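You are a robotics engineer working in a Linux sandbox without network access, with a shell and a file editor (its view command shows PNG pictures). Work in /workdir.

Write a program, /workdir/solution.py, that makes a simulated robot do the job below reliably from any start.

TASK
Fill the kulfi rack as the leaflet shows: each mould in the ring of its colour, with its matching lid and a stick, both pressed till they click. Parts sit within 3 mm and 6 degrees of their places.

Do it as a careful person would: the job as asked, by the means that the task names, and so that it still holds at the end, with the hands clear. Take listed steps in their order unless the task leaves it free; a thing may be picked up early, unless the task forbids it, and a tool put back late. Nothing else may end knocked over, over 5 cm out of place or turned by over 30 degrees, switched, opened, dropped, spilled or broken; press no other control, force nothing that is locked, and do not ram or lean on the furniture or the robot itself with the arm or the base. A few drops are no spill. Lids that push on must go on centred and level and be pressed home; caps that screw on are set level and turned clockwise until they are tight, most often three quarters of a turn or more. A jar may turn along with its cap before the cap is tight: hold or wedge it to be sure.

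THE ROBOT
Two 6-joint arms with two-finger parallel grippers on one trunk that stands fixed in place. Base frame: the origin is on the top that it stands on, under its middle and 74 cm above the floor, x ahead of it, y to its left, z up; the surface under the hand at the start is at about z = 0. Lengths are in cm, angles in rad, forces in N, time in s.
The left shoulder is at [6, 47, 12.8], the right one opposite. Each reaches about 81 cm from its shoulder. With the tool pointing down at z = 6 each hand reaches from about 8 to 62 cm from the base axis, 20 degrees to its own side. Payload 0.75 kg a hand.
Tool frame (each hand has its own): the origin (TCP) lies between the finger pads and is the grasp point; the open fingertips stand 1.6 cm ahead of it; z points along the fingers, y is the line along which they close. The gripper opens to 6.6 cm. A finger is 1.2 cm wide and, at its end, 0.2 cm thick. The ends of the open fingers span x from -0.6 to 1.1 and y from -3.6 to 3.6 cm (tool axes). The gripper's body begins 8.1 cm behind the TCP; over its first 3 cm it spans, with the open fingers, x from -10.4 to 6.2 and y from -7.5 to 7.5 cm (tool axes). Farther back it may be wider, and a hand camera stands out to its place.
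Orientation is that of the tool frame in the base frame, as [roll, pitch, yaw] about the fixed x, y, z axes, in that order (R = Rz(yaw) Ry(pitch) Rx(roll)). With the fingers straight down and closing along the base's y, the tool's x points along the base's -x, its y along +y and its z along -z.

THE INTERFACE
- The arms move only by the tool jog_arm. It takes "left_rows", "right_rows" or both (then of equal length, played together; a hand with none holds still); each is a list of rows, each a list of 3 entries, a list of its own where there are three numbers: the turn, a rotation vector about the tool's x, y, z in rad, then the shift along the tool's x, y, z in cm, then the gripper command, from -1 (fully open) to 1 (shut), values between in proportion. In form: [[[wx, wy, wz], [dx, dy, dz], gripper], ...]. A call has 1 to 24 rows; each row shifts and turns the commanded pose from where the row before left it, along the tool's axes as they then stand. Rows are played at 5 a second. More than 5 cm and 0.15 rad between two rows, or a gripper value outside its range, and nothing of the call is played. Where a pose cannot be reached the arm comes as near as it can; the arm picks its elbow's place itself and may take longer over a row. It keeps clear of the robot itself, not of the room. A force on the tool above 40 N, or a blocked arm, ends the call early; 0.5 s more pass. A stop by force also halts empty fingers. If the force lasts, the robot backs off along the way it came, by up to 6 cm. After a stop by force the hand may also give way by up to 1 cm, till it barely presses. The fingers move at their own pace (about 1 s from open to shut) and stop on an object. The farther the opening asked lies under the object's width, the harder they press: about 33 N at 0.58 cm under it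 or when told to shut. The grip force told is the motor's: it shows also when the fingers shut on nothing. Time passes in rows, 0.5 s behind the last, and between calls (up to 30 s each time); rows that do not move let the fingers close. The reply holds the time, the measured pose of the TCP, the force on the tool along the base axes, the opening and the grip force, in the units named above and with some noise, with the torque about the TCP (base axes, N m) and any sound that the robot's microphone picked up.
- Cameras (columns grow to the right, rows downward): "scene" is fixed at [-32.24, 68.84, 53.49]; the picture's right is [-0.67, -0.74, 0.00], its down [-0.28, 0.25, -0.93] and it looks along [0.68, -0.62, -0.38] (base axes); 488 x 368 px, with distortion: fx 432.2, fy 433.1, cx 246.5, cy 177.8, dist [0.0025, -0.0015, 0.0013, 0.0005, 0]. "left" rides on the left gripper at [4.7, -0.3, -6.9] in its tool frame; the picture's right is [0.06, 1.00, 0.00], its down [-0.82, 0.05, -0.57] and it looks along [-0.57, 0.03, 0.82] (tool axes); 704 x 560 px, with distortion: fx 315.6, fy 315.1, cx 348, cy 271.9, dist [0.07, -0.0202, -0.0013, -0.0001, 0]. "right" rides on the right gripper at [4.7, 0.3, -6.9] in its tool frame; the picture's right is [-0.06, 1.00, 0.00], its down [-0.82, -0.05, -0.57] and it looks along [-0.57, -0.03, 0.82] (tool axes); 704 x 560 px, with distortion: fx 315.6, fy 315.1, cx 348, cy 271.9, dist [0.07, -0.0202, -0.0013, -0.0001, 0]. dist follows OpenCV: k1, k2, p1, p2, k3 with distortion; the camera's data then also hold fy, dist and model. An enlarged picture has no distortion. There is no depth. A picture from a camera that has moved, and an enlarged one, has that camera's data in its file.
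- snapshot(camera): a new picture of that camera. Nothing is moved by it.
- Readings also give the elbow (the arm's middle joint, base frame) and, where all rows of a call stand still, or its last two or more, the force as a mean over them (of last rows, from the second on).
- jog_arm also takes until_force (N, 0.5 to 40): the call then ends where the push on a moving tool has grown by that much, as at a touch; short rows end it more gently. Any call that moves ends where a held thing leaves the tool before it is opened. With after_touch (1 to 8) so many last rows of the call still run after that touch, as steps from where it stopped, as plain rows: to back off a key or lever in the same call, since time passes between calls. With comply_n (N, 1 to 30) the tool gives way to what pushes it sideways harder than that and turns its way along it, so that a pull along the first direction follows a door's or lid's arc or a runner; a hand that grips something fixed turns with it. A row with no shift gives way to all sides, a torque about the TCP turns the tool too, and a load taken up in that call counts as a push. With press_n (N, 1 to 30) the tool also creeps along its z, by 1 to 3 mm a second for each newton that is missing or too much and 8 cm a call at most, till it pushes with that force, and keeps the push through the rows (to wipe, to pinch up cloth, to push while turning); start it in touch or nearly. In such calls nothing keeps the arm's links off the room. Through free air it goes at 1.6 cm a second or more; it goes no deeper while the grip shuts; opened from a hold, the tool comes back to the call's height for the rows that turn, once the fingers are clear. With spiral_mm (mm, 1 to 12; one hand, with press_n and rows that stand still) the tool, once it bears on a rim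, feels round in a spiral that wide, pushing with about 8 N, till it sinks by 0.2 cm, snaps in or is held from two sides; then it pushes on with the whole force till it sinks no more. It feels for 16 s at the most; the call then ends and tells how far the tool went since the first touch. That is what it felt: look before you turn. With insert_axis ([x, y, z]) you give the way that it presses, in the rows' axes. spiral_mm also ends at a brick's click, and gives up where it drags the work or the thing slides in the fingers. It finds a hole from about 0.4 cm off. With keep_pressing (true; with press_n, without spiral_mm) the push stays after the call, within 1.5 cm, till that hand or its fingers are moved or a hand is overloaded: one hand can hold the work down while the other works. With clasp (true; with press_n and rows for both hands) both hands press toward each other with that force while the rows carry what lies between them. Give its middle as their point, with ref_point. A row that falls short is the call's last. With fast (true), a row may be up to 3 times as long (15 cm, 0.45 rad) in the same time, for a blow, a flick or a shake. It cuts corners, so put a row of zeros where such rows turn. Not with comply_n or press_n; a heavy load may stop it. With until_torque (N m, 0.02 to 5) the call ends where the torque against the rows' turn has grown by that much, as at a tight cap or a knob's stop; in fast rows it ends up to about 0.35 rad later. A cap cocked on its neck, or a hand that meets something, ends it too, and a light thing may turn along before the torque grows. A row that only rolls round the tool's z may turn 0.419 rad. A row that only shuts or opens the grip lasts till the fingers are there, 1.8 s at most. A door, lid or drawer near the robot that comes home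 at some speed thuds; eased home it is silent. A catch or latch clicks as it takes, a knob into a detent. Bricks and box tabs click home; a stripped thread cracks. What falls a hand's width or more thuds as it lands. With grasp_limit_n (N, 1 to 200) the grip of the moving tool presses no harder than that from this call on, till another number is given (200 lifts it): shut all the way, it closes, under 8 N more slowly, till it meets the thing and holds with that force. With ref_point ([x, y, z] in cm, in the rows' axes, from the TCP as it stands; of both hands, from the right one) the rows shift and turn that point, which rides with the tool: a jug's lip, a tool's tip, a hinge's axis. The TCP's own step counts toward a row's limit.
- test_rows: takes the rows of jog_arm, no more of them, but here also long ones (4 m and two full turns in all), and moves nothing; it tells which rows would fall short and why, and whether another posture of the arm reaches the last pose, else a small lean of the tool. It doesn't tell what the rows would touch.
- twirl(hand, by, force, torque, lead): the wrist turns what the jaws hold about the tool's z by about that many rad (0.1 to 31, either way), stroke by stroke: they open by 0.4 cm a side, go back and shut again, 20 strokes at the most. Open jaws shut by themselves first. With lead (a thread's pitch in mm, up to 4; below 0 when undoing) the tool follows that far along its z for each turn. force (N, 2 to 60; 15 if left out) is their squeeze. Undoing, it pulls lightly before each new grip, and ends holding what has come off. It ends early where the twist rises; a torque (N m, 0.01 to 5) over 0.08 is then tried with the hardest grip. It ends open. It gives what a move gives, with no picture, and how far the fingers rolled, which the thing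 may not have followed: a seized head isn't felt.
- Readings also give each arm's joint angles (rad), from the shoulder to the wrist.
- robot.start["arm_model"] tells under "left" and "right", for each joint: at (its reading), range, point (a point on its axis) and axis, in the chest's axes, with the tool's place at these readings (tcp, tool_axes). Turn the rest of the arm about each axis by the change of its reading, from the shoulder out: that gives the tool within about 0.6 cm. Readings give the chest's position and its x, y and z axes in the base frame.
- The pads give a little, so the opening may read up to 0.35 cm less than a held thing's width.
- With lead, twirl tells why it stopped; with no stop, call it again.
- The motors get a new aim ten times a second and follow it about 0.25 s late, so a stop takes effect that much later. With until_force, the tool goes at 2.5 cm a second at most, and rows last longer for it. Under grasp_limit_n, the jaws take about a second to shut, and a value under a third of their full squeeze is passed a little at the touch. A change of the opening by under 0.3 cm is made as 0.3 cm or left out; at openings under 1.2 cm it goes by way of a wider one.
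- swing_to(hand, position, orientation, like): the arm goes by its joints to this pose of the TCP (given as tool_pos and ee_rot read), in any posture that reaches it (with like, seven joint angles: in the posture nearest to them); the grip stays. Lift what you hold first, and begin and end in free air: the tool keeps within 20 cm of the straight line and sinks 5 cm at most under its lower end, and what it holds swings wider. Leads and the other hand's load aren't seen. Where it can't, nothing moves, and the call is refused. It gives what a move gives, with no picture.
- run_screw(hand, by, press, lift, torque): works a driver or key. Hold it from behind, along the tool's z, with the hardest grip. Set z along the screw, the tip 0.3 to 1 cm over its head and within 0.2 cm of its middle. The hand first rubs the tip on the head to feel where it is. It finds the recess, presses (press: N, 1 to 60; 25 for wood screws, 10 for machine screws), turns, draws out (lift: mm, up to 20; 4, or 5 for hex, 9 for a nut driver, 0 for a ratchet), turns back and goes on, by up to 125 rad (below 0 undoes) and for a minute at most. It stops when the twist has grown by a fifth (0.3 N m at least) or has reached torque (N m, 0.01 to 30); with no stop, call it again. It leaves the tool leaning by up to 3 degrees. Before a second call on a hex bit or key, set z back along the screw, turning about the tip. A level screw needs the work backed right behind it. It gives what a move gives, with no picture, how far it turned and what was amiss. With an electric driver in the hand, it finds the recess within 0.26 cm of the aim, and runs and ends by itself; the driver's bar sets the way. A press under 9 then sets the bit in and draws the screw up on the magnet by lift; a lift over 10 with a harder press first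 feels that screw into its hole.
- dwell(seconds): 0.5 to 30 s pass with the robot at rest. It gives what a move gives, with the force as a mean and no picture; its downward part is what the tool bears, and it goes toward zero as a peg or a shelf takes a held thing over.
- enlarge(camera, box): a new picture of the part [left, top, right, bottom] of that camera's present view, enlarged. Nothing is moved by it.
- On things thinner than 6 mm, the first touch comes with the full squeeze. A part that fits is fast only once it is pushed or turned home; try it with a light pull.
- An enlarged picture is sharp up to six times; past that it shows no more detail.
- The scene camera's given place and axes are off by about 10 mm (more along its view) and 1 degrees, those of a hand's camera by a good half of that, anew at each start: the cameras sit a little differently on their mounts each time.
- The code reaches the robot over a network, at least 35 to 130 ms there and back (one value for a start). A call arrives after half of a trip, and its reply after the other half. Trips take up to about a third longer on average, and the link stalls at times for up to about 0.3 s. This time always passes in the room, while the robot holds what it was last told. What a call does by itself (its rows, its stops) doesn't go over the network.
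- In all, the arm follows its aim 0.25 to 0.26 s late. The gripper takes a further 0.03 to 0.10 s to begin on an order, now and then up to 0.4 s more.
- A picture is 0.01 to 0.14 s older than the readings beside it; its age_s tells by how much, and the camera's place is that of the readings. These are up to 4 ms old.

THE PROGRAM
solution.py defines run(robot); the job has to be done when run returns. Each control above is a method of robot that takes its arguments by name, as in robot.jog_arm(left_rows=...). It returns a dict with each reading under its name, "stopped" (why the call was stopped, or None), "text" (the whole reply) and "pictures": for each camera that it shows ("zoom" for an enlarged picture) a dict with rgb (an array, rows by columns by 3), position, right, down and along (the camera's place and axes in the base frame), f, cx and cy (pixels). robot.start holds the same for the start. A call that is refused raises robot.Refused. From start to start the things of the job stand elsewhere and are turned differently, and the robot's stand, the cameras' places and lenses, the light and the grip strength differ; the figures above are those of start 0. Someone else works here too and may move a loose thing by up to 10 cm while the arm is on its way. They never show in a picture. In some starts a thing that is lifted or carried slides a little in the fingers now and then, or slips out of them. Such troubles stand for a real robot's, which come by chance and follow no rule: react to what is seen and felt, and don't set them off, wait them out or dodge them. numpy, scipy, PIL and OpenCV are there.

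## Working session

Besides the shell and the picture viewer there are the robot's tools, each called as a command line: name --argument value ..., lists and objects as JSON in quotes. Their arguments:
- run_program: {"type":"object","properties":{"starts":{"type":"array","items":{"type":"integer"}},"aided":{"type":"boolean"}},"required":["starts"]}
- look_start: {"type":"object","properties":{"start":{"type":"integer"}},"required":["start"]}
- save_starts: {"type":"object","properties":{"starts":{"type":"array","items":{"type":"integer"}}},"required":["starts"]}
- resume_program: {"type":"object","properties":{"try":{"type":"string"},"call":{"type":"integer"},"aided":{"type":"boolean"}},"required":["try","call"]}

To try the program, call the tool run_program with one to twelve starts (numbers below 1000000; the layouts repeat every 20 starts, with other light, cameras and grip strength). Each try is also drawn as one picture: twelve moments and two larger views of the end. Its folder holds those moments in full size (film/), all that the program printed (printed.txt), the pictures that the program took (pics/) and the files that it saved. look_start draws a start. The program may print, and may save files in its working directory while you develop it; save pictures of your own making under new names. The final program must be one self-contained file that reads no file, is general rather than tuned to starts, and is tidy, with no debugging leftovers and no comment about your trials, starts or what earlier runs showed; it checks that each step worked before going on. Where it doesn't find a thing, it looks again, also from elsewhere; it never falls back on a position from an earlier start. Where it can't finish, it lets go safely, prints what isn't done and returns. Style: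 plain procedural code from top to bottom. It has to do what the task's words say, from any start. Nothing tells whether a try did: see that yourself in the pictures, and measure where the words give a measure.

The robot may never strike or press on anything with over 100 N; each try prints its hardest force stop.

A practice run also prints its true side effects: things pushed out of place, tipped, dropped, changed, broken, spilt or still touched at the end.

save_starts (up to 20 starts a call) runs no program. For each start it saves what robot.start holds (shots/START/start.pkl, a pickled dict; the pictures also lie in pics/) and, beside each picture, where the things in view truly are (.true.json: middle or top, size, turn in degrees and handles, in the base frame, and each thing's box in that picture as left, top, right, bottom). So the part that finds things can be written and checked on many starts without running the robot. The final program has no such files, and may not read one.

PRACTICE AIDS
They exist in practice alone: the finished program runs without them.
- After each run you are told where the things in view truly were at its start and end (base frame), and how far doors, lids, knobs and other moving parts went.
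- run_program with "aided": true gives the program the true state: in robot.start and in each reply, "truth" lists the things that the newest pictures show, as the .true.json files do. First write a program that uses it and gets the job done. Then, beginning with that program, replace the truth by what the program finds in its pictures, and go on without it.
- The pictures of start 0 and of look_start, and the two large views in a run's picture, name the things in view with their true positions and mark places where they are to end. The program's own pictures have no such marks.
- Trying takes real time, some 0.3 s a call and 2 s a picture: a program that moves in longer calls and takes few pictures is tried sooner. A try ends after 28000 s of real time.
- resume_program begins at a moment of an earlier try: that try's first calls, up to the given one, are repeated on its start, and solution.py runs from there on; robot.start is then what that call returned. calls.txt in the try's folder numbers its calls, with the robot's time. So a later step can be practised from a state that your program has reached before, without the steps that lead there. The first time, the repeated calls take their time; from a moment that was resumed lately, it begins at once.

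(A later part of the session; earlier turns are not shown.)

```bash
cd /workdir; cat src/d_plan.py src/e_survey.py
```

```text
# ---------------------------------------------------------------- planning

def grasp_pose(kind, place, rot, axis=UP):
    """The tool's pose that has a part at this place between the pads, with the closing line turned square to its axis."""
    rot = turn((rot[:, 1] @ axis) * np.cross(axis, rot[:, 1])) @ rot
    return place + axis * PARTS[kind]["grip"] - rot @ [FINGERTIP[0], 0, PARTS[kind]["pad"]], rot


def carry_pose(kind, place, rot):
    return grasp_pose(kind, at_height(place, PARTS[kind]["carry"]), rot)


def viewing_pose(arm, kind, target, lean):
    """The pose in which a carried part is high over its target and the camera sees past it."""
    heading = bearing(arm, target)[0]
    return carry_pose(kind, target - along(heading) * max(0, 13 * lean - 1), attitude(heading, lean))


def least_lean(arm, place):
    """How far the tool must lean away from the shoulder to bring its TCP to a place."""
    distance, height = bearing(arm, place)[1], place[2] - arm["points"][1][2]
    for lean in np.radians(np.arange(0, 62, 2)):
        if np.hypot(distance - HAND_LENGTH * np.sin(lean), height + HAND_LENGTH * np.cos(lean)) < WRIST_REACH + 1.2 * lean:
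            break
    return lean


def lean_for(arm, kind, place):
    """How far the tool must lean to hold a part over a place, high enough to enter a ring."""
    over = at_height(place, PARTS[kind]["seat"] + PARTS[kind]["stations"][0][1])
    return least_lean(arm, grasp_pose(kind, over, attitude(bearing(arm, place)[0], 0.5))[0])


def wrist_distance(arm, pose):
    """How far from the shoulder the wrist must be for a true pose of the tool."""
    return np.linalg.norm(pose[0] - arm["offset"] - HAND_LENGTH * arm["skew"].T @ pose[1][:, 2] - arm["points"][1])


def obstacles(scene, spared):
    """Upright cylinders (x, y, radius, top) round all that stands on the table, but for what stands at one place."""
    pos, rot = scene["rack"]
    parts = [(kind, place) for kind in PARTS for _, place in scene["waiting"][kind]]
    parts += [(kind, ring_place(scene, colour, part["seat"])) for kind, part in PARTS.items()
              for colour in RINGS if scene["levels"][colour] >= part["level"]]
    rows = [(*place[:2], PARTS[kind]["radius"], place[2] + PARTS[kind]["top"]) for kind, place in parts if np.linalg.norm((place - spared)[:2]) > 1.5]
    rows += [(*(pos + rot @ [x, y, 0])[:2], 4.6, RACK_TOP) for x in (-7.6, -2.5, 2.5, 7.6) for y in (-3.3, 3.3)]
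    rows += [(*place[:2], 3.0, BLOCK_TOP) for _, place in scene["waiting"]["stick"]]
    rows += [(*place[:2], 2.5, 0.0) for place in scene["trays"]] + [(*spared[:2], 2.5, 0.0)]
    # The robot's post, and whatever lies beyond the parts: the leaflet ahead, other things to the right.
    far, right = max(x + radius for x, _, radius, _ in rows), min(y - radius for _, y, radius, _ in rows)
    rows += [(0, 0, 5, 40), (30, right - 204, 200, 8)] + [(far + 199 + top / 2, 0, 200, top) for top in (5, 10, 15, 20, 27)]
    return np.array([row for row in rows if row[3] > 0])


def hand_points(opening):
    """Points on the gripper's body, its camera and its fingers, in the tool's axes."""
    body = [(x, y, z) for x in np.linspace(-10.4, 6.2, 8) for y in np.linspace(-7.5, 7.5, 7) for z in (-8.1, -11.1, -14)
            if x > -4 or abs(y) < 3]
    return np.vstack([body, finger_points(opening, -1), finger_points(opening, 1), [(5.5, y, -6.5) for y in (-1.5, 0, 1.5)]])


def clearance(pose, opening, cylinders):
    points = (hand_points(opening) @ pose[1].T + pose[0])[:, None]
    aside = np.linalg.norm(points[..., :2] - cylinders[:, :2], axis=2) - cylinders[:, 2]
    return np.maximum(aside, points[..., 2] - cylinders[:, 3]).min()


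def follow(arm, joints, poses):
    """Lead the joints along straight lines through poses; returns their least margin to limits and to a straight wrist."""
    margin = np.inf
    for pos, rot in poses:
        start, facing, _ = forward(arm, joints)
        spin = turn_vector(rot @ facing.T)
        count = int(2 + np.linalg.norm(pos - start) / 6 + np.linalg.norm(spin) / 0.3)
        for share in np.arange(1, count + 1) / count:
            aim = start + share * (pos - start)
            joints = inverse(arm, aim, turn(share * spin) @ facing, joints)
            margin = min(margin, (joints - arm["range"][:, 0]).min(), (arm["range"][:, 1] - joints).min(), joints[4] - 0.15)
            if margin < 0 or np.linalg.norm(forward(arm, joints)[0] - aim) > 0.1:
                return -1.0
    return margin


def upright_pose(arm, pos):
    """An easy pose near a place, with the tool pointing down."""
    heading, distance = bearing(arm, pos)
    return pos - along(heading) * max(0, distance - 42), attitude(heading, 0)


def route_to(arm, pose):
    """Poses that lead the empty hand to a pose: straight, or with the tool upright on the way."""
    if follow(arm, arm["joints"], [pose]) > 0.05:
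        return [pose]
    return [upright_pose(arm, tool_pose(arm)[0]), upright_pose(arm, pose[0]), pose]


def hover_pose(kind, place, rot):
    """The pose from which the open hand comes down on a part."""
    return grasp_pose(kind, at_height(place, max(PARTS[kind]["carry"], 18.5)), rot)


def attitudes(arm, scene, kind, place, leans):
    """The tool's attitudes in which the hand has room at a part's place, the best first, as (rotation, lean).

    The leans to choose from come as (lean, cost).
    """
    radial, cylinders, options = bearing(arm, place)[0], obstacles(scene, place), []
    for lean, cost in leans:
        for swing in np.radians(np.arange(-140, 141, 10)):
            room = clearance(grasp_pose(kind, place, attitude(radial + swing, lean)), PARTS[kind]["open"], cylinders)
            if room > 0.2:
                options.append((min(room, 2.0) - 0.3 * abs(swing) - cost, radial + swing, lean))
    return [(attitude(heading, lean), lean) for _, heading, lean in sorted(options, reverse=True)]


def plan_move(arm, scene, kind, place, target):
    """How to take a part so that it can be set down upright at a target, in the rack or on the table.

    Returns the tool's rotation at the place, its rotation at the target and its lean; or None.
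    """
    least = max(lean_for(arm, kind, place), lean_for(arm, kind, target))
    leans = [(least + more, cost) for more, cost in ((0.0, 0.25 * (least > 0)), (0.06, 0.1), (0.14, 0.5), (0.24, 1.0))]
    easy = upright_pose(arm, at_height(place, SAFE_HEIGHT))
    joints = inverse(arm, *easy, np.array([arm["axes"][0][2] * bearing(arm, place)[0], 0, 1.5, 0, 1.6, 0]))
    for rot, lean in attitudes(arm, scene, kind, place, leans):
        low = grasp_pose(kind, place, rot)
        if in_rack(scene, target):
            endings = [[viewing_pose(arm, kind, target, lean)]]
        else:
            endings = [[carry_pose(kind, target, last), grasp_pose(kind, target, last)] for last, _ in attitudes(arm, scene, kind, target, [(lean, 0)])[:1]]
        for ending in endings:
            if follow(arm, joints, [hover_pose(kind, place, rot), low, carry_pose(kind, place, rot), *ending]) > 0.15:
                return rot, ending[0][1], lean
    return None


def in_rack(scene, place, margin=0.0):
    local = (place - scene["rack"][0]) @ scene["rack"][1]
    return abs(local[0]) < 11.5 + margin and abs(local[1]) < 7 + margin


def halfway_spots(arms, scene, kind):
    """Free places on the table between the trays, where one arm may leave a part for the other; the handiest first."""
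    spots = [np.array([x, y, PARTS[kind]["rest"] - TRAY_FLOOR]) for x in range(14, 45, 2) for y in range(-6, 11, 2)]
    spots = [spot for spot in spots if not in_rack(scene, spot, 4.5) and min(np.linalg.norm((spot - place)[:2]) for place in scene["trays"]) > 12.5]
    return sorted(spots, key=lambda spot: max(bearing(arm, spot)[1] for arm in arms) - 0.5 * min(spot[0], 20))[:12]


def choose_move(arms, scene, kind, places, target, most_lean):
    """The arm, the place and the plan for bringing a part from one of these places to a target with the least lean; or None."""
    options = [(max(lean_for(arm, kind, place), lean_for(arm, kind, target)), place[0], arm, place) for arm in arms for place in places]
    for lean, _, arm, place in sorted(options, key=lambda option: option[:2]):
        plan = plan_move(arm, scene, kind, place, target) if lean < most_lean else None
        if plan:
            return arm, place, plan
    return None

# ---------------------------------------------------------------- finding things

def rise(arm, height):
    """Lift the TCP to a height, drawing it toward the shoulder as far as the reach asks."""
    pos, rot = tool_pose(arm)
    if pos[2] < height - 1:
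        wrist = at_height(pos, height) - HAND_LENGTH * rot[:, 2]
        heading, distance = bearing(arm, wrist)
        excess = distance - np.sqrt((WRIST_REACH + 0.5) ** 2 - (wrist[2] - arm["points"][1][2]) ** 2)
        travel(arm, (at_height(pos, height) - along(heading) * max(0, excess), rot))


def go_to(arm, pose):
    """Bring the hand to a pose, over the tops of all things; tells whether it was stopped."""
    rise(arm, SAFE_HEIGHT)
    return travel(arm, *([pose] if arm["load"] else route_to(arm, pose)), pace=4.0)


def park(arm):
    if not arm["parked"]:
        go_to(arm, (np.array([24.0, np.sign(arm["points"][1][1]) * 42, 25.0]), attitude(0, 0)))
        arm["parked"] = True


def make_way(arms, arm):
    """Park the other arm."""
    park(arms[arm is arms[0]])


def look_past_load(arm, in_ring=False):
    """Take a picture, correct the hold by it, and return it with what lies behind the load disregarded."""
    view, load = look(arm), arm["load"]
    spot_held(view, seated_contours if in_ring else HELD[load["kind"]], load)
    return without(view, *[body_points(held_pose(view["tool"], load["hold"]), body) for body in BODIES[load["kind"]]])


def look_from(arm, pos, heading, lean=0.0):
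    """A picture from this place, or from as near to it as the arm reaches."""
    way, distance = bearing(arm, pos)
    reach = np.sqrt(WRIST_REACH ** 2 - (pos[2] + HAND_LENGTH - arm["points"][1][2]) ** 2) + HAND_LENGTH * np.sin(lean)
    go_to(arm, (pos - along(way) * max(0, distance - reach), attitude(heading, lean)))
    arm["robot"].dwell(seconds=0.5)
    return look_past_load(arm) if arm["load"] else look(arm)


def find_rack(arm, scene):
    """Look for the rack round its last place, from several sides if need be. A held part stays upright."""
    lean, ahead = (arm["load"]["lean"], 20 * arm["load"]["lean"]) if arm["load"] else (0.0, 11.0)
    middle = scene["rack"][0] if "rack" in scene else np.array([32.0, 6.0, 0.0])
    for x, y in ((0, 0), (-11, 0), (11, 0), (0, -13), (0, 13), (-5, 6), (5, -6)):
        spot = at_height(middle + [x, y, 0], 25)
        spot[0] = np.clip(spot[0], 19, 46)
        heading = bearing(arm, spot)[0]
        view = look_from(arm, spot - ahead * along(heading), heading, lean)
        if arm["mount"] is arm["mount_given"]:
            if not calibrate_mount(arm, view):
                continue
            view = locate_view(arm, view)
        rack = search_rack(view, scene["levels"], spot, 16)
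        if rack is not None:
            scene["rack"] = rack
            return
    raise RuntimeError("the rack was not found")


def calibrate(arm, scene):
    """Find how the tool truly stands against its readings, and the rack's pose, from three pictures of the rack."""
    for _ in range(4):
        find_rack(arm, scene)
        centre = scene["rack"][0]
        heading, distance = bearing(arm, centre)
        views = []
        for back, aside in ((0, -8), (0, 8), (9, 0)):
            spot = centre - along(heading) * (max(7, distance - 50) + back) + along(heading + np.pi / 2) * aside
            views.append(look_from(arm, at_height(spot, 21), heading - aside / 30))
        racks = [search_rack(view, scene["levels"], centre, 3) for view in views]
        if any(rack is None for rack in racks):
            continue
        seen = np.array([(view["tool"][0] - pos) @ rot for view, (pos, rot) in zip(views, racks)])
        read = np.array([view["read"][0] for view in views])
        moments = (seen - seen.mean(0)).T @ (read - read.mean(0))
        facing = turn(UP * np.arctan2(moments[0, 1] - moments[1, 0], moments[0, 0] + moments[1, 1]))
        centres = read - seen @ facing.T
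        if np.abs(centres - centres.mean(0)).max() < 0.6:
            skews = [facing @ rot.T @ view["tool"][1] @ view["read"][1].T for view, (_, rot) in zip(views, racks)]
            arm["skew"] = Rotation.from_matrix(skews).mean().as_matrix()
            arm["offset"] = UP * (RACK_TOP - centres[:, 2].mean())
            scene["rack"] = (centres.mean(0) + arm["offset"], facing)
            return
    raise RuntimeError("the rack was not seen well enough")


def missing(scene, kind):
    """The colours of the rings that still lack a part of this kind."""
    return [colour for colour in RINGS if scene["levels"][colour] < PARTS[kind]["level"]]


def survey(arms, scene, kind, needed=None):
    """Find the waiting parts of one kind: first over their tray, then farther and farther from it.

    The search ends when all are found or, after the first pictures, when the needed one is.
    """
    part, wanted, found = PARTS[kind], missing(scene, kind), {}
    rows = (34, 20, 48, 6, -8, -22) if kind == "mould" else (-18, -4, -32, 10, 24, 38)
    for index, (x, y) in enumerate((x, y) for y in rows for x in (21, 34, 45, 11) if np.hypot(x, y) > 20):
        arm = arms[y < 4]
        make_way(arms, arm)
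        view = look_from(arm, np.array([x, y, 27.0 if kind == "mould" else 22.0]), 0)
        for colour, count in [("white", 8)] if kind == "stick" else [(colour, 3) for colour in wanted]:
            for (place, _), support in search_parts(view, STANDING[kind], colour, np.array([x + 5, y, part["rest"]]), 18, count):
                key = colour
                if kind == "stick":
                    key = next((key for key in found if np.linalg.norm(found[key][1] - place) < 2.2), len(found))
                if support > found.get(key, [0.5])[0] and not in_rack(scene, place) and place[0] < FARTHEST:
                    found[key] = (support, at_height(place, part["rest"]))
        sure = [key for key in found if found[key][0] > 0.6]
        if len(sure) >= len(wanted) or (index >= 2 and needed and (sure if kind == "stick" else needed in sure)):
            break
    best = sorted(found, key=lambda key: -found[key][0])[:len(wanted)]
    scene["waiting"][kind] = [("any" if kind == "stick" else key, found[key][1]) for key in best]
    scene["trays"] += [found[key][1] for key in best]
```

```bash
cd /workdir; cat src/f_steps.py; cat src/z_dev.py; cat tmp/faults1.py
```

```text
# ---------------------------------------------------------------- taking and placing

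def grips(arm, kind):
    """Whether the fingers stand as far apart as a part of this kind is wide."""
    return -0.45 < arm["width"] - PARTS[kind]["width"] < 0.15


def holding(arm):
    return arm["load"] is not None and grips(arm, arm["load"]["kind"])


def withdraw(arm, height):
    pos, rot = tool_pose(arm)
    step_to(arm, pos + UP * height - height * rot[:, 2] * [1, 1, 0], rot, pace=1.5)


def let_go(arm):
    kind, arm["load"] = arm["load"]["kind"], None
    set_fingers(arm, min(6.6, PARTS[kind]["width"] + (1.8 if kind == "stick" else 1.0)))
    withdraw(arm, 4.5)


def lift(arm):
    """Bring the load up to where it is carried, straight up while it is in a hole."""
    part, (pos, rot) = PARTS[arm["load"]["kind"]], tool_pose(arm)
    height = part["carry"] - held_pose((pos, rot), arm["load"]["hold"])[0][2]
    step_to(arm, pos + UP * min(height, 5.5), rot, pace=1.5)
    if holding(arm) and height > 6:
        travel(arm, (pos + UP * height, rot))


def cocked(kind, pose):
    return kind == "lid" and lean_of(pose[1]) > 0.14


def close_in(arm, kind, colour, place, rot):
    """Bring the open fingers round a standing part, by pictures; returns the part's pose, or None if it is not there."""
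    first, *heights = PARTS[kind]["approach"]
    back, seen = rot[:, 2] * [1, 1, 0], (place, EYE)
    step_to(arm, *grasp_pose(kind, place + first * (UP - back), rot), pace=2.5)
    for _ in range(3):
        for height in heights:
            seen, support = spot_part(look(arm), STANDING[kind], colour, seen[0], 2.0 if height else 1.0)
            note("spot", support)
            if support < (0.5 if kind == "stick" else 0.4) or abs(seen[0][2] - place[2]) > 1.4:
                return None
            axis = seen[1][:, 2] if cocked(kind, seen) else UP
            pose = grasp_pose(kind, seen[0] + height * (axis - (height > 2) * back), rot, axis)
            settle(arm, *pose, 0.1 + 0.04 * height)
        if np.linalg.norm(tool_pose(arm)[0] - pose[0]) < 0.5:
            break
        # A finger has come down on the part.
        note("RESULT close in", kind, colour, False)
        step_to(arm, *raised(tool_pose(arm), 1.5))
        heights = heights[-3:]
    return seen


def take(arm, kind, colour, place, rot, lean):
    """Grip a standing part and lift it; tells whether the hand has it."""
    arm["opening"] = PARTS[kind]["open"]
    seen = not go_to(arm, hover_pose(kind, place, rot)) and close_in(arm, kind, colour, place, rot)
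    if not seen:
        return False
    set_fingers(arm, 0.0)
    pos, facing = hold_of(tool_pose(arm), seen)
    # The pads centre the part and turn its axis into their plane.
    hold = pos * [1, 0, 1], turn([0, np.arctan2(facing[0, 2], facing[2, 2]), 0])
    arm["load"] = {"kind": kind, "colour": colour, "hold": hold, "support": 0.0, "place": seen[0], "rot": rot, "lean": lean}
    if holding(arm):
        lift(arm)
    if not holding(arm):
        let_go(arm)
    return holding(arm)


def over_seat(arm, seat, height):
    """The tool's pose that has the load on the axis of its seat, at a height over it.

    Where that is out of reach, the load leans as little as need be and only its lower end is on the axis.
    """
    rot, hold, foot = tool_pose(arm)[1], arm["load"]["hold"], BODIES[arm["load"]["kind"]][0][0][0]
    rot = levelling(seat[1][:, 2]).T @ levelling((rot @ hold[1])[:, 2]) @ rot
    for lean in np.arange(0, 0.25, 0.01):
        facing = turn(-rot[:, 1] * lean) @ rot
        pose = seat[0] + seat[1][:, 2] * (height + foot) - facing @ (hold[0] + hold[1][:, 2] * foot), facing
        if wrist_distance(arm, pose) < WRIST_REACH + 1.3:
            break
    return pose


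def line_up(arm, scene, colour):
    """Bring the load just over its seat in a ring, by pictures that show both; returns the seat, or None if it was not seen."""
    kind, way = arm["load"]["kind"], along(bearing(arm, ring_place(scene, colour))[0])
    for index, (back, height) in enumerate(PARTS[kind]["stations"]):
        if not holding(arm):
            return None
        view = look_past_load(arm, index > 2)
        rack_seen = spot_rack(view, scene, index > 0)
        seat, seat_seen = spot_seat(view, scene, kind, colour)
        if not (rack_seen or seat_seen) and (index == 0 or rack_in_sight(view, scene)):
            return None
        pos, rot = over_seat(arm, seat, height)
        settle(arm, pos - way * back, rot, 0.1 if index > 0 else 0.4)
        note("station", kind, colour, index, held_pose(tool_pose(arm), arm["load"]["hold"])[0] - seat[0] - UP * height + way * back)
    return seat


def lower(arm, seat):
    """Lower the load onto its seat, till it meets something or is there; tells whether it came all the way down."""
    part = PARTS[arm["load"]["kind"]]
    for height in part["descent"]:
        touched = step_to(arm, *over_seat(arm, seat, height))
        reached = (held_pose(tool_pose(arm), arm["load"]["hold"])[0] - seat[0]) @ seat[1][:, 2]
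        note("lower", arm["load"]["kind"], arm["load"]["colour"], height, held_pose(tool_pose(arm), arm["load"]["hold"])[0] - seat[0] - UP * height)
        if touched or reached > height + 0.9:
            break
    return reached < part["sunk"]


def put_down(arm, place, rot):
    """Stand the load on the table, or where it was taken from, and let go."""
    kind = arm["load"]["kind"]
    travel(arm, carry_pose(kind, place, rot))
    for aside in (0.0, 0.25, -0.25):
        if holding(arm):
            look_past_load(arm)
            seat = (place + aside * along(bearing(arm, place)[0]), EYE)
            settle(arm, *over_seat(arm, seat, PARTS[kind]["stations"][-1][1]))
            if lower(arm, seat) or kind != "stick":
                break
    let_go(arm)


def set_in(arm, scene, colour):
    """Set the load in a ring and let go; if that fails, it goes back where it was taken from.

    Tells whether it may be in the ring, as it may even if it was lost on the way.
    """
    load = arm["load"]
    for aside in (0.0, 0.0, 0.25, -0.25, 0.0):
        target = ring_place(scene, colour)
        if not holding(arm) or lean_for(arm, load["kind"], target) > load["lean"] + 0.08:
            break
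        travel(arm, viewing_pose(arm, load["kind"], target, load["lean"]))
        seat = line_up(arm, scene, colour)
        if seat and lower(arm, (seat[0] + aside * along(bearing(arm, target)[0]), seat[1])) and holding(arm):
            let_go(arm)
            return True
        note("RESULT set in", load["kind"], colour, "seat", seat is not None, "held", holding(arm), False)
        load["support"] = 0.0
        lift(arm)
        if holding(arm) and not seat:
            find_rack(arm, scene)
    if holding(arm):
        put_down(arm, load["place"], load["rot"])
        return False
    let_go(arm)
    return True


def inspect(arm, scene, kind, colour):
    """Hover over a ring; returns the pose of the part of this kind that stands there, or None, and the tool's rotation."""
    for back in (2.5, 0.0, 4.0):
        over = ring_place(scene, colour, PARTS[kind]["seat"] + PARTS[kind]["top"] + 6.5)
        heading, lean = bearing(arm, over)[0], least_lean(arm, over)
        go_to(arm, (over - along(heading) * (back + 6 * lean), attitude(heading, lean)))
        view = look(arm)
        if not spot_rack(view, scene, False):
            find_rack(arm, scene)
            continue
        pose = spot_placed(view, scene, kind, colour)
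        if pose:
            break
    else:
        pose = None
    return pose, attitude(heading, lean)


def record(scene, kind, colour, place):
    """Note that a part has left its place for a ring."""
    scene["waiting"][kind] = [item for item in scene["waiting"][kind] if item[1] is not place]
    scene["levels"][colour] = PARTS[kind]["level"]


def now_waits(scene, kind, colour, place):
    """Note that the mould or lid of a colour is to be taken from this place."""
    scene["waiting"][kind] = [item for item in scene["waiting"][kind] if item[0] != colour] + [(colour, place)]


def look_again(arms, scene, kind, colour):
    """Search anew for a part that is not where it was. Its tray may have moved, and all on it."""
    survey(arms, scene, kind, colour)
    if kind == "lid":
        survey(arms, scene, "stick", colour)


def hand_over(arms, scene, kind, colour, places):
    """Bring a part that no arm can both take and set in to where the other arm can take it; tells whether there is a way.

    A stick goes into another ring's lid, any other part onto the table.
    """
    target = ring_place(scene, colour)
    if kind == "stick":
        vias = [via for via in missing(scene, kind) if via != colour and choose_move(arms, scene, kind, places, ring_place(scene, via), MOST_LEAN)
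                and choose_move(arms, scene, kind, [ring_place(scene, via, PARTS[kind]["seat"])], target, MOST_LEAN)]
        if vias:
            put_in(arms, scene, kind, min(vias, key=lambda via: max(lean_for(arm, kind, ring_place(scene, via)) for arm in arms)))
        return bool(vias)
    for spot in halfway_spots(arms, scene, kind):
        move = choose_move(arms, scene, kind, places, spot, MOST_LEAN)
        if move and choose_move(arms, scene, kind, [spot], target, MOST_LEAN):
            arm, place, (rot, last, lean) = move
            make_way(arms, arm)
            if take(arm, kind, colour, place, rot, lean):
                put_down(arm, spot, last)
                now_waits(scene, kind, colour, spot)
            else:
                look_again(arms, scene, kind, colour)
            return True
    return False


def put_in(arms, scene, kind, colour):
    """Bring a part of this kind into a ring, and see that it stands there."""
    name = "any" if kind == "stick" else colour
    for _ in range(10):
        target = ring_place(scene, colour)
        places = [place for other, place in scene["waiting"][kind] if other == name]
        loose = {via: ring_place(scene, via, PARTS[kind]["seat"]) for via in RINGS
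                 if kind == "stick" and via not in missing(scene, kind) and (kind, via) not in scene["clicked"]}
        if not places:
            look_again(arms, scene, kind, colour)
            if not any(other == name for other, _ in scene["waiting"][kind]):
                raise RuntimeError(f"no {kind} for the {colour} ring was found")
            continue
        move = choose_move(arms, scene, kind, places, target, MOST_LEAN)
        move = move or choose_move(arms, scene, kind, [loose[via] for via in loose if handy(arms, kind, loose[via])], target, MOST_LEAN)
        if not move and hand_over(arms, scene, kind, colour, places):
            continue
        move = move or choose_move(arms, scene, kind, places, target, 1.0)
        if not move:
            raise RuntimeError(f"there is no way to bring a {kind} to the {colour} ring")
        arm, place, (rot, _, lean) = move
        via = next((via for via in loose if loose[via] is place), None)
        make_way(arms, arm)
        clicks = arm["clicks"]
        taken = take(arm, kind, name, place, rot, lean)
        if taken and via:
            scene["levels"][via] -= 1
        if (taken and set_in(arm, scene, colour)) or (kind == "lid" and in_rack(scene, place)):
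            pose = spot_placed(look(arm), scene, kind, colour) or inspect(arm, scene, kind, colour)[0]
            if pose and cocked(kind, pose):
                note("RESULT cocked", kind, colour, False)
                now_waits(scene, kind, colour, pose[0])
                continue
            if pose:
                record(scene, kind, colour, place)
                if arm["clicks"] > clicks:
                    scene["clicked"].add((kind, colour))
                return
        note("RESULT put in", kind, colour, False)
        if via:
            scene["levels"][via] = PARTS[kind]["level"] - (inspect(arm, scene, kind, via)[0] is None)
        else:
            look_again(arms, scene, kind, colour)
    raise RuntimeError(f"the {kind} for the {colour} ring could not be set in")


def handy(arms, kind, place):
    return max(lean_for(arm, kind, place) for arm in arms) < MOST_LEAN


def spot_collar(arm, scene, colour):
    """Where the top of a lid's collar is, by a picture from close by; or None."""
    view = look(arm)
    spot_rack(view, scene, True)
    (collar, _), seen = spot_seat(view, scene, "stick", colour)
    return collar if seen else None


def press_lid(arm, scene, colour, rot):
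    """Press a lid home with the fingertips on both sides of its collar; tells whether it clicked."""
    settle(arm, ring_place(scene, colour, PARTS["stick"]["seat"] + 2.25) - rot @ FINGERTIP, rot, 0.15)
    collar = spot_collar(arm, scene, colour)
    if collar is None:
        return False
    settle(arm, collar + UP * 0.35 - rot @ FINGERTIP, rot, 0.12)
    clicked = press_home(arm)
    withdraw(arm, 3.0)
    return clicked


def press_stick(arm, scene, colour, rot):
    """Grip the stick that stands in a lid and press it home; tells whether it clicked."""
    collar = ring_place(scene, colour, PARTS["stick"]["seat"])
    for height in (3.8, 1.2):
        settle(arm, *grasp_pose("stick", collar + UP * height, rot), 0.12)
        collar = spot_collar(arm, scene, colour)
        if collar is None:
            return False
    settle(arm, *grasp_pose("stick", collar + UP * 0.2, rot), 0.12)
    set_fingers(arm, 0.0)
    clicked = grips(arm, "stick") and press_home(arm)
    set_fingers(arm, 3.0)
    withdraw(arm, 4.5)
    return clicked


def press_in(arms, scene, kind, colour):
    """Press the lid or the stick of a ring till it clicks; one that is not there is fetched first."""
    for _ in range(4):
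        if (kind, colour) in scene["clicked"]:
            return
        over = ring_place(scene, colour, SAFE_HEIGHT)
        arm = min(arms, key=lambda arm: least_lean(arm, over) + 0.3 * (arm is arms[1]))
        make_way(arms, arm)
        arm["opening"] = 2.8 if kind == "lid" else 3.4
        pose, rot = inspect(arm, scene, kind, colour)
        if pose is None or cocked(kind, pose):
            if pose:
                now_waits(scene, kind, colour, pose[0])
            scene["levels"][colour] = PARTS[kind]["level"] - 1
            put_in(arms, scene, kind, colour)
        elif (press_lid if kind == "lid" else press_stick)(arm, scene, colour, rot):
            scene["clicked"].add((kind, colour))
        note("RESULT press", kind, colour, pose is not None, (kind, colour) in scene["clicked"])


# ---------------------------------------------------------------- the job

def farthest_first(arm, scene, colours):
    """Rings in the order that keeps the filled ones out from under a leaning hand."""
    return sorted(colours, key=lambda colour: -bearing(arm, ring_place(scene, colour))[1])


def fill_rack(arms, scene):
    left, right = arms
    for arm in arms:
        fix_aim(arm)
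    park(left)
    calibrate(right, scene)
    survey(arms, scene, "lid")
    survey(arms, scene, "stick")
    park(right)
    calibrate(left, scene)
    survey(arms, scene, "mould")
    checkpoint("surveyed", arms, scene)
    for group in MOULD_STEPS:
        for colour in farthest_first(left, scene, group):
            put_in(arms, scene, "mould", colour)
    for kind in ("lid", "stick"):
        checkpoint(kind, arms, scene)
        while missing(scene, kind):
            put_in(arms, scene, kind, farthest_first(right, scene, missing(scene, kind))[0])
        checkpoint(kind + "press", arms, scene)
        for colour in farthest_first(left, scene, RINGS):
            press_in(arms, scene, kind, colour)


def run(robot):
    arms = [make_arm(robot, "left"), make_arm(robot, "right")]
    scene = {"waiting": {kind: [] for kind in PARTS}, "levels": dict.fromkeys(RINGS, 0), "clicked": set(), "trays": []}
    try:
        fill_rack(arms, scene)
    except (RuntimeError, robot.Refused) as trouble:
        print(f"Stopped: {trouble}.")
    for arm in arms:
        if holding(arm):
            put_down(arm, arm["load"]["place"], arm["load"]["rot"])
        park(arm)
    undone = [f"{colour} ring: no {kind}" for kind in PARTS for colour in missing(scene, kind)]
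    undone += [f"{colour} ring: no click from the {kind}" for kind in ("lid", "stick") for colour in RINGS
               if colour not in missing(scene, kind) and (kind, colour) not in scene["clicked"]]
    print("Not done: " + "; ".join(undone) if undone else "The rack is filled, and all lids and sticks have clicked.")

# ---- dev hooks
import pickle, traceback, time, base64, sys
np.set_printoptions(linewidth=200, suppress=True, precision=2)
LOG = {"calls": [], "views": {}, "fits": [], "marks": {}, "n": 0, "notes": []}
class Proxy:
    def __init__(s, robot): s.r = robot; s.start = robot.start; s.Refused = robot.Refused
    def __getattr__(s, name):
        def call(**k):
            reply = getattr(s.r, name)(**k); LOG["n"] += 1
            f = sys._getframe(1); where = []
            while f and len(where) < 7: where.append(f"{f.f_code.co_name}:{f.f_lineno}"); f = f.f_back
            LOG["calls"].append((LOG["n"], name, k, {a: b for a, b in reply.items() if a != "pictures"}, where))
            if reply.get("stopped"): print("STOP", LOG["n"], reply["stopped"], where[1:5])
            return reply
        return call
_make_view, _fit, _run = make_view, fit, run
def make_view(arm, picture):
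    view = _make_view(arm, picture); view["id"] = LOG["n"]
    LOG["views"][LOG["n"]] = dict(side=arm["side"], pic={k: v for k, v in picture.items() if k != "rgb"}, width=arm["width"], read=view["read"], mount_given=arm["mount_given"])
    return view
def fit(view, contours_of, pose, colour, spread, reaches=(12, 6, 3, 2.5), contrast_weight=2.0, pivot=0.0):
    out = _fit(view, contours_of, pose, colour, spread, reaches, contrast_weight, pivot)
    LOG["fits"].append(dict(id=view["id"], what=contours_of.__name__, start=pose, colour=dict(colour) if isinstance(colour, dict) else colour, spread=spread, reaches=reaches, pose=out[0], support=out[1],
                            tool=view["tool"], camera=view["camera"], hidden=cv2.imencode(".png", view["hidden"])[1].tobytes(), by=sys._getframe(1).f_code.co_name))
    return out
def checkpoint(name, arms, scene):
    LOG["marks"][name] = pickle.dumps((LOG["n"], [{k: v for k, v in a.items() if k != "robot"} for a in arms], scene))
    pickle.dump(LOG, open("log.pkl", "wb"))
def run(robot):
    robot = Proxy(robot); t0 = time.process_time()
    try:
        if "STATE" in globals():
            LOG["n"], arms, scene = pickle.loads(base64.b64decode(STATE))
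            arms[0]["robot"] = arms[1]["robot"] = robot
            resume(arms, scene)
        else:
            _run(robot)
    except Exception:
        print(traceback.format_exc()[-900:])
    print("cpu", round(time.process_time() - t0), "calls", LOG["n"])
    pickle.dump(LOG, open("log.pkl", "wb"))
def zoom(arm, point, half=110):
    v = look(arm); u = np.clip(project(v, point), [half, half * .8], [704 - half, 560 - half * .8])
    z = arm["robot"].enlarge(camera=arm["side"], box=[int(u[0] - half), int(u[1] - half * .8), int(u[0] + half), int(u[1] + half * .8)])
    return make_view(arm, z["pictures"]["zoom"])
def tell(tag, arm, r):
    print(tag, LOG["n"], tool_pose(arm)[0], "lag", arm["aim"][0] - arm["read"][0], "F", arm["force"].round(0), arm["width"], {k: v for k, v in r.items() if not k.startswith(("left", "right", "chest", "t", "pic")) and v})
def truth(arm, word):
    r = arm["robot"].snapshot(camera=arm["side"]); make_view(arm, r["pictures"][arm["side"]])
    t = r.get("truth"); t = t["things"] if isinstance(t, dict) else t
    print("  truth", [(x["name"].split()[-1], x["centre"], x["tilt"]) for x in t or [] if word in x["name"]])
def note(*a):
    LOG["notes"].append((LOG["n"], *a))
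    if a[0].startswith("RESULT") and not a[-1]: print(LOG["n"], *a)
def peek(arm, colour):
    look(arm)

# ---- fault injection: wrong beliefs stand for moved things; a lid let go off centre
CNT = {}
def count(key):
    CNT[key] = CNT.get(key, 0) + 1; return CNT[key]
RNG = None
_take, _set_in, _lower, _press_in, _calibrate = take, set_in, lower, press_in, calibrate
def calibrate(arm, scene):
    global RNG
    RNG = np.random.default_rng(int(abs(arm["read"][0]).sum() * 1000) + int(arm["mount_given"][0].sum() * 1e4) % 1000); _calibrate(arm, scene)
def shove(scene):
    way = RNG.uniform(0, 2 * np.pi); d = RNG.uniform(3, 10); a = RNG.uniform(-0.3, 0.3)
    scene["rack"] = (scene["rack"][0] + d * along(way), turn(UP * a) @ scene["rack"][1]); print(LOG["n"], "FAULT rack", round(d, 1), round(way, 1), round(a, 2))
def take(arm, kind, colour, place, rot, lean):
    if abs(place[2] - PARTS[kind]["rest"]) < 1 and count("take" + kind) == 2:
        d = RNG.uniform(3.5, 9) * RNG.choice([-1, 1]); place = place + [d, 0, 0]; print(LOG["n"], "FAULT moved", kind, colour, round(d, 1))
    return _take(arm, kind, colour, place, rot, lean)
def set_in(arm, scene, colour):
    if count("set" + arm["load"]["kind"]) == 3: shove(scene)
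    return _set_in(arm, scene, colour)
def lower(arm, seat):
    if arm["load"]["kind"] == "lid" and seat[0][2] > 5 and count("lowerlid") in (1, 5):
        way = RNG.uniform(0, 2 * np.pi); seat = (seat[0] + 0.55 * along(way) + 0.3 * UP, seat[1]); print(LOG["n"], "FAULT cocked", arm["load"]["colour"], round(way, 1))
        _lower(arm, seat); return True
    return _lower(arm, seat)
def press_in(arms, scene, kind, colour):
    if count("press" + kind) == 3: shove(scene)
    return _press_in(arms, scene, kind, colour)
```

```bash
cd /workdir; cat tmp/build.py; cat tmp/dbg.py; cat tmp/n.py; cat tmp/s.py; ls runs | tail -20; python3 tmp/build.py dev
```

```text
import sys,glob,pickle,base64
# build.py [dev|final] [run mark resume_file]
mode=sys.argv[1]
s='\n'.join(open(f).read().rstrip('\n')+'\n' for f in sorted(glob.glob('/workdir/src/[a-y]_*.py')))
if mode=='dev':
    s+=open('/workdir/src/z_dev.py').read()
    if len(sys.argv)>2:
        m=pickle.load(open(f'/workdir/runs/{sys.argv[2]}/log.pkl','rb'))['marks'][sys.argv[3]]
        print('resume at call',pickle.loads(m)[0])
        s+=f'\nSTATE={base64.b64encode(m)!r}\n'+open(sys.argv[4]).read()
else:
    s=''.join(l for l in s.splitlines(True) if not l.strip().startswith(('checkpoint(','note(','peek(')))
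compile(s,'solution.py','exec'); open('/workdir/solution.py','w').write(s)
import pickle,sys,glob,os,time,json
import numpy as np,cv2
from PIL import Image
np.set_printoptions(linewidth=200,suppress=True,precision=2)
def load(parts=None):
    g={}
    for f in sorted(glob.glob('/workdir/src/[a-y]_*.py')): exec(compile(open(f).read(),f,'exec'),g)
    return g
class Rb: pass
def rb(st): r=Rb(); r.start=st; return r
def img(view): return (view['light']**(1/2.2)*255).astype(np.uint8).copy()
def draw(S,im,view,contours,col=(255,0,0)):
    for P,n,c in contours:
        if not len(P): continue
        U=S['project'](view,P); d,ok=S['find_edges'](view,c,U,n,2.5,2.0)
        for u,k,dd in zip(U,ok,d): cv2.circle(im,(int(round(u[0])),int(round(u[1]))),1,(0,255,255) if k and abs(dd)<.8 else col,-1)
    return im
from v import sheet
def getlog(run): 
    d=glob.glob(f'/workdir/runs/{run}*')[0]; L=pickle.load(open(d+'/log.pkl','rb')); L['dir']=d; fs=sorted([f for f in glob.glob(d+'/pics/*.png') if not os.path.basename(f).startswith('000')],key=lambda f:int(os.path.basename(f).split('_')[0])); L['files']=dict(zip(list(L['views'])[::-1],fs[::-1])); L['views']={k:v for k,v in L['views'].items() if v}; return L
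def getview(S,L,f):
    i=f['id'] if isinstance(f,dict) else f; v=L['views'][i]
    pic=dict(v['pic']); pic['rgb']=np.array(Image.open(L['files'][i]).convert('RGB'))
    arm=dict(mount_given=v['mount_given'],mount=v['mount_given'],width=v['width'],offset=np.zeros(3),skew=np.eye(3))
    view=S['make_view'](arm,pic)
    if isinstance(f,dict): view.update(tool=f['tool'],camera=f['camera'],hidden=cv2.imdecode(np.frombuffer(f['hidden'],np.uint8),0))
    return view
def show(S,L,ids,path='/workdir/tmp/a.png',cols=4,w=450,verbose=True,minsup=0.25):
    ims=[]
    for i in ids:
        fs=[f for f in L['fits'] if f['id']==i]; im=img(getview(S,L,i))
        for f in fs:
            if verbose: print(i,f['by'],f['what'][:5],f['colour'],f['pose'][0],np.degrees(f['pose'][1][:2,2]),round(f['support'],2))
            if f['support']<minsup: continue
            v=getview(S,L,f)
            for P,n,c in S[f['what']](v,f['pose'],f['colour']):
                if len(P): k=S['visible'](v,S['project'](v,P)); draw(S,im,v,[(P[k],n[k],c)])
        ims.append(im)
    sheet(ims,path,cols=cols,w=w,labels=list(ids))
import sys; sys.path.insert(0,'/workdir/tmp')
from dbg import *
L=getlog(sys.argv[1]); a,b=int(sys.argv[2]),int(sys.argv[3]); word=sys.argv[4] if len(sys.argv)>4 else None
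notes={}
for x in L['notes']: notes.setdefault(x[0],[]).append(x[1:])
last={}
for n,name,k,r,w in L['calls']:
    T=r.get('truth') or []; T=T['things'] if isinstance(T,dict) else T
    if not a<=n<=b: continue
    h='left' if 'left_rows' in k else 'right' if 'right_rows' in k else None
    ws=[x.split(':')[0] for x in w[1:4]]
    if name in('snapshot','enlarge'):
        fs=[f for f in L['fits'] if f['id']==n]; best={}
        for f in fs:
            key=(f['what'][:6],f['by'] if f['by'] not in('polish','search_parts') else 'spot')
            if key not in best or f['support']>best[key]['support']: best[key]=f
        print(n,'snap',ws[:2],' '.join(f"{k[0]}{f['pose'][0]}{np.degrees(f['pose'][1][:2,2]).round(0)}:{f['support']:.2f}" for k,f in best.items()))
        if word: print('      T',[(t['name'].split()[0][:2]+t['name'].split()[-1][0],t['centre'],t['tilt']) for t in T if any(x in t['name'] for x in word.split(',')) and (t['centre'][2]>5.5 or len(sys.argv)>5)])
    elif h: print(n,h[0],len(k[h+'_rows']),np.array(r[h+'_tool_pos']),np.array(r[h+'_force']).round(0),r[h+'_gripper_width'],(r['stopped'] or '')[:20],r.get('heard',''),ws[:2],*[' '.join(str(y) for y in x) for x in notes.get(n,[])])
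    else: print(n,name)
import sys; sys.path.insert(0,'/workdir/tmp')
from dbg import *
S=load(); L=getlog(sys.argv[1]); a,b=int(sys.argv[2]),int(sys.argv[3]); ids=[i for i in L['views'] if a<=i<=b]
cols=int(sys.argv[4]) if len(sys.argv)>4 else 4
show(S,L,ids,cols=cols,w=1800//cols if cols>2 else 704,verbose=len(sys.argv)<=5)
023_start203
023_start204
023_start205
023_start206
023_start207
023_start208
023_start209
023_start210
024_start211
024_start212
024_start213
024_start214
024_start215
024_start216
025_start211
025_start212
025_start213
025_start214
025_start215
025_start216
```

```bash
cd /workdir; cat runs/025_start211/printed.txt | cut -c1-200 | head -30; cat tmp/t45.py | head -40
```

```text
83 FAULT moved mould yellow -8.5
87 RESULT put in mould yellow False
136 FAULT rack 3.3 2.7 0.29
146 RESULT set in mould green seat True held False False
158 RESULT put in mould green False
Stopped: no mould for the green ring was found.
Not done: green ring: no mould; orange ring: no mould; blue ring: no mould; pink ring: no lid; yellow ring: no lid; green ring: no lid; orange ring: no lid; blue ring: no lid; pink ring: no stick; yel
cpu 79 calls 295
import sys; sys.path.insert(0,'/workdir/tmp')
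from dbg import *
out={}; pl={}
for pre in sys.argv[1:]:
  for d in sorted(glob.glob(f'/workdir/runs/{pre}*')):
    L=pickle.load(open(d+'/log.pkl','rb')); by={}
    for f in L['fits']:
        if f['by']=='spot_held': by.setdefault(f['id'],[]).append(f)
    st={x[0]:x for x in L['notes'] if x[1]=='station'}; ks=sorted(st)
    for i,fs in by.items():
        k=next((k for k in ks if k>i),None)
        if k is None or k-i>6: continue
        f=max(fs,key=lambda f:f['support']); p0=fs[0]['start']
        d_=(f['pose'][0]-p0[0])@p0[1]; tl=np.degrees(p0[1].T@f['pose'][1][:,2])[:2]
        out.setdefault((st[k][2],st[k][4]),[]).append((f['support'],d[-3:],i,*d_,*tl))
    for x in L['notes']:
        if x[1]=='placed': pl.setdefault(x[2],[]).append(x[4])
for k,v in sorted(out.items()):
    a=np.array([x[3:] for x in v])
    print(k,len(v),np.percentile([x[0] for x in v],[5,50]),[(round(float(x[0]),2),x[1],x[2]) for x in sorted(v)[:4]],'sd',a.std(0),'max',np.abs(a).max(0))
print({k:np.sort(v)[:5] for k,v in pl.items()})
```

```bash
cd /workdir; python3 tmp/n.py 025_start211 136 150 | cut -c1-230 | head -30; python3 tmp/s.py 025_start211 136 146 4 q
```

```text
136 l 3 [41.74 30.42 22.31] [-1.  0. -4.] 4.4   ['travel', 'lift']
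137 l 11 [17.47  9.94 23.05] [-1.  6. -5.] 4.4   ['travel', 'set_in']
138 snap ['look_past_load', 'line_up'] mould_[17.32 10.28 23.27][-1. -1.]:0.83 rack_c[28.54  7.56  5.56][1. 0.]:0.39
139 l 4 [20.66  7.76 22.81] [-3.  7. -6.] 4.4   ['step_to', 'settle'] station mould green 0 [0.18 0.01 0.01]
140 snap ['look_past_load', 'line_up'] mould_[20.5   8.14 23.02][1. 0.]:0.80 rack_c[28.69  7.69  5.59][1. 0.]:0.31
141 l 7 [20.6   7.91 17.21] [ 0. -1.  3.] 4.4   ['step_to', 'settle'] station mould green 1 [-0.01  0.05  0.02]
142 snap ['look_past_load', 'line_up'] mould_[20.43  8.29 17.39][1. 0.]:0.83 rack_c[28.8   7.74  5.45][0. 0.]:0.36
143 l 4 [20.74  7.57 15.14] [ 0. -2. 29.] 4.4   ['step_to', 'settle'] station mould green 2 [ 0.11 -0.37  1.71]
144 snap ['look_past_load', 'line_up'] seated[20.61  7.89 15.34][ 2. -1.]:0.78 rack_c[28.82  7.77  5.49][0. 0.]:0.35
145 l 3 [20.85  7.87 12.32] [ 1. -4. 22.] 3.79   ['step_to', 'settle'] station mould green 3 [ 0.23 -0.11  0.85]
146 l 2 [20.87  7.87 11.78] [ 2. -4. 28.] 3.72   ['step_to', 'lower'] lower mould green 0.4 [ 0.25 -0.11  0.91] RESULT set in mould green seat True held False False
147 l 6 [20.5   8.41 16.38] [-0. -1. -5.] 3.7   ['step_to', 'lift']
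148 l 2 [20.5   8.42 16.51] [ 1. -1. -4.] 5.5   ['set_fingers', 'let_go']
149 l 4 [20.5   8.32 21.14] [ 0. -1. -4.] 5.5   ['step_to', 'withdraw']
150 snap ['put_in', 'fill_rack'] seated[20.54  8.11 10.71][0. 0.]:0.03 seated[20.04  8.81 10.08][-0. -0.]:0.03
```

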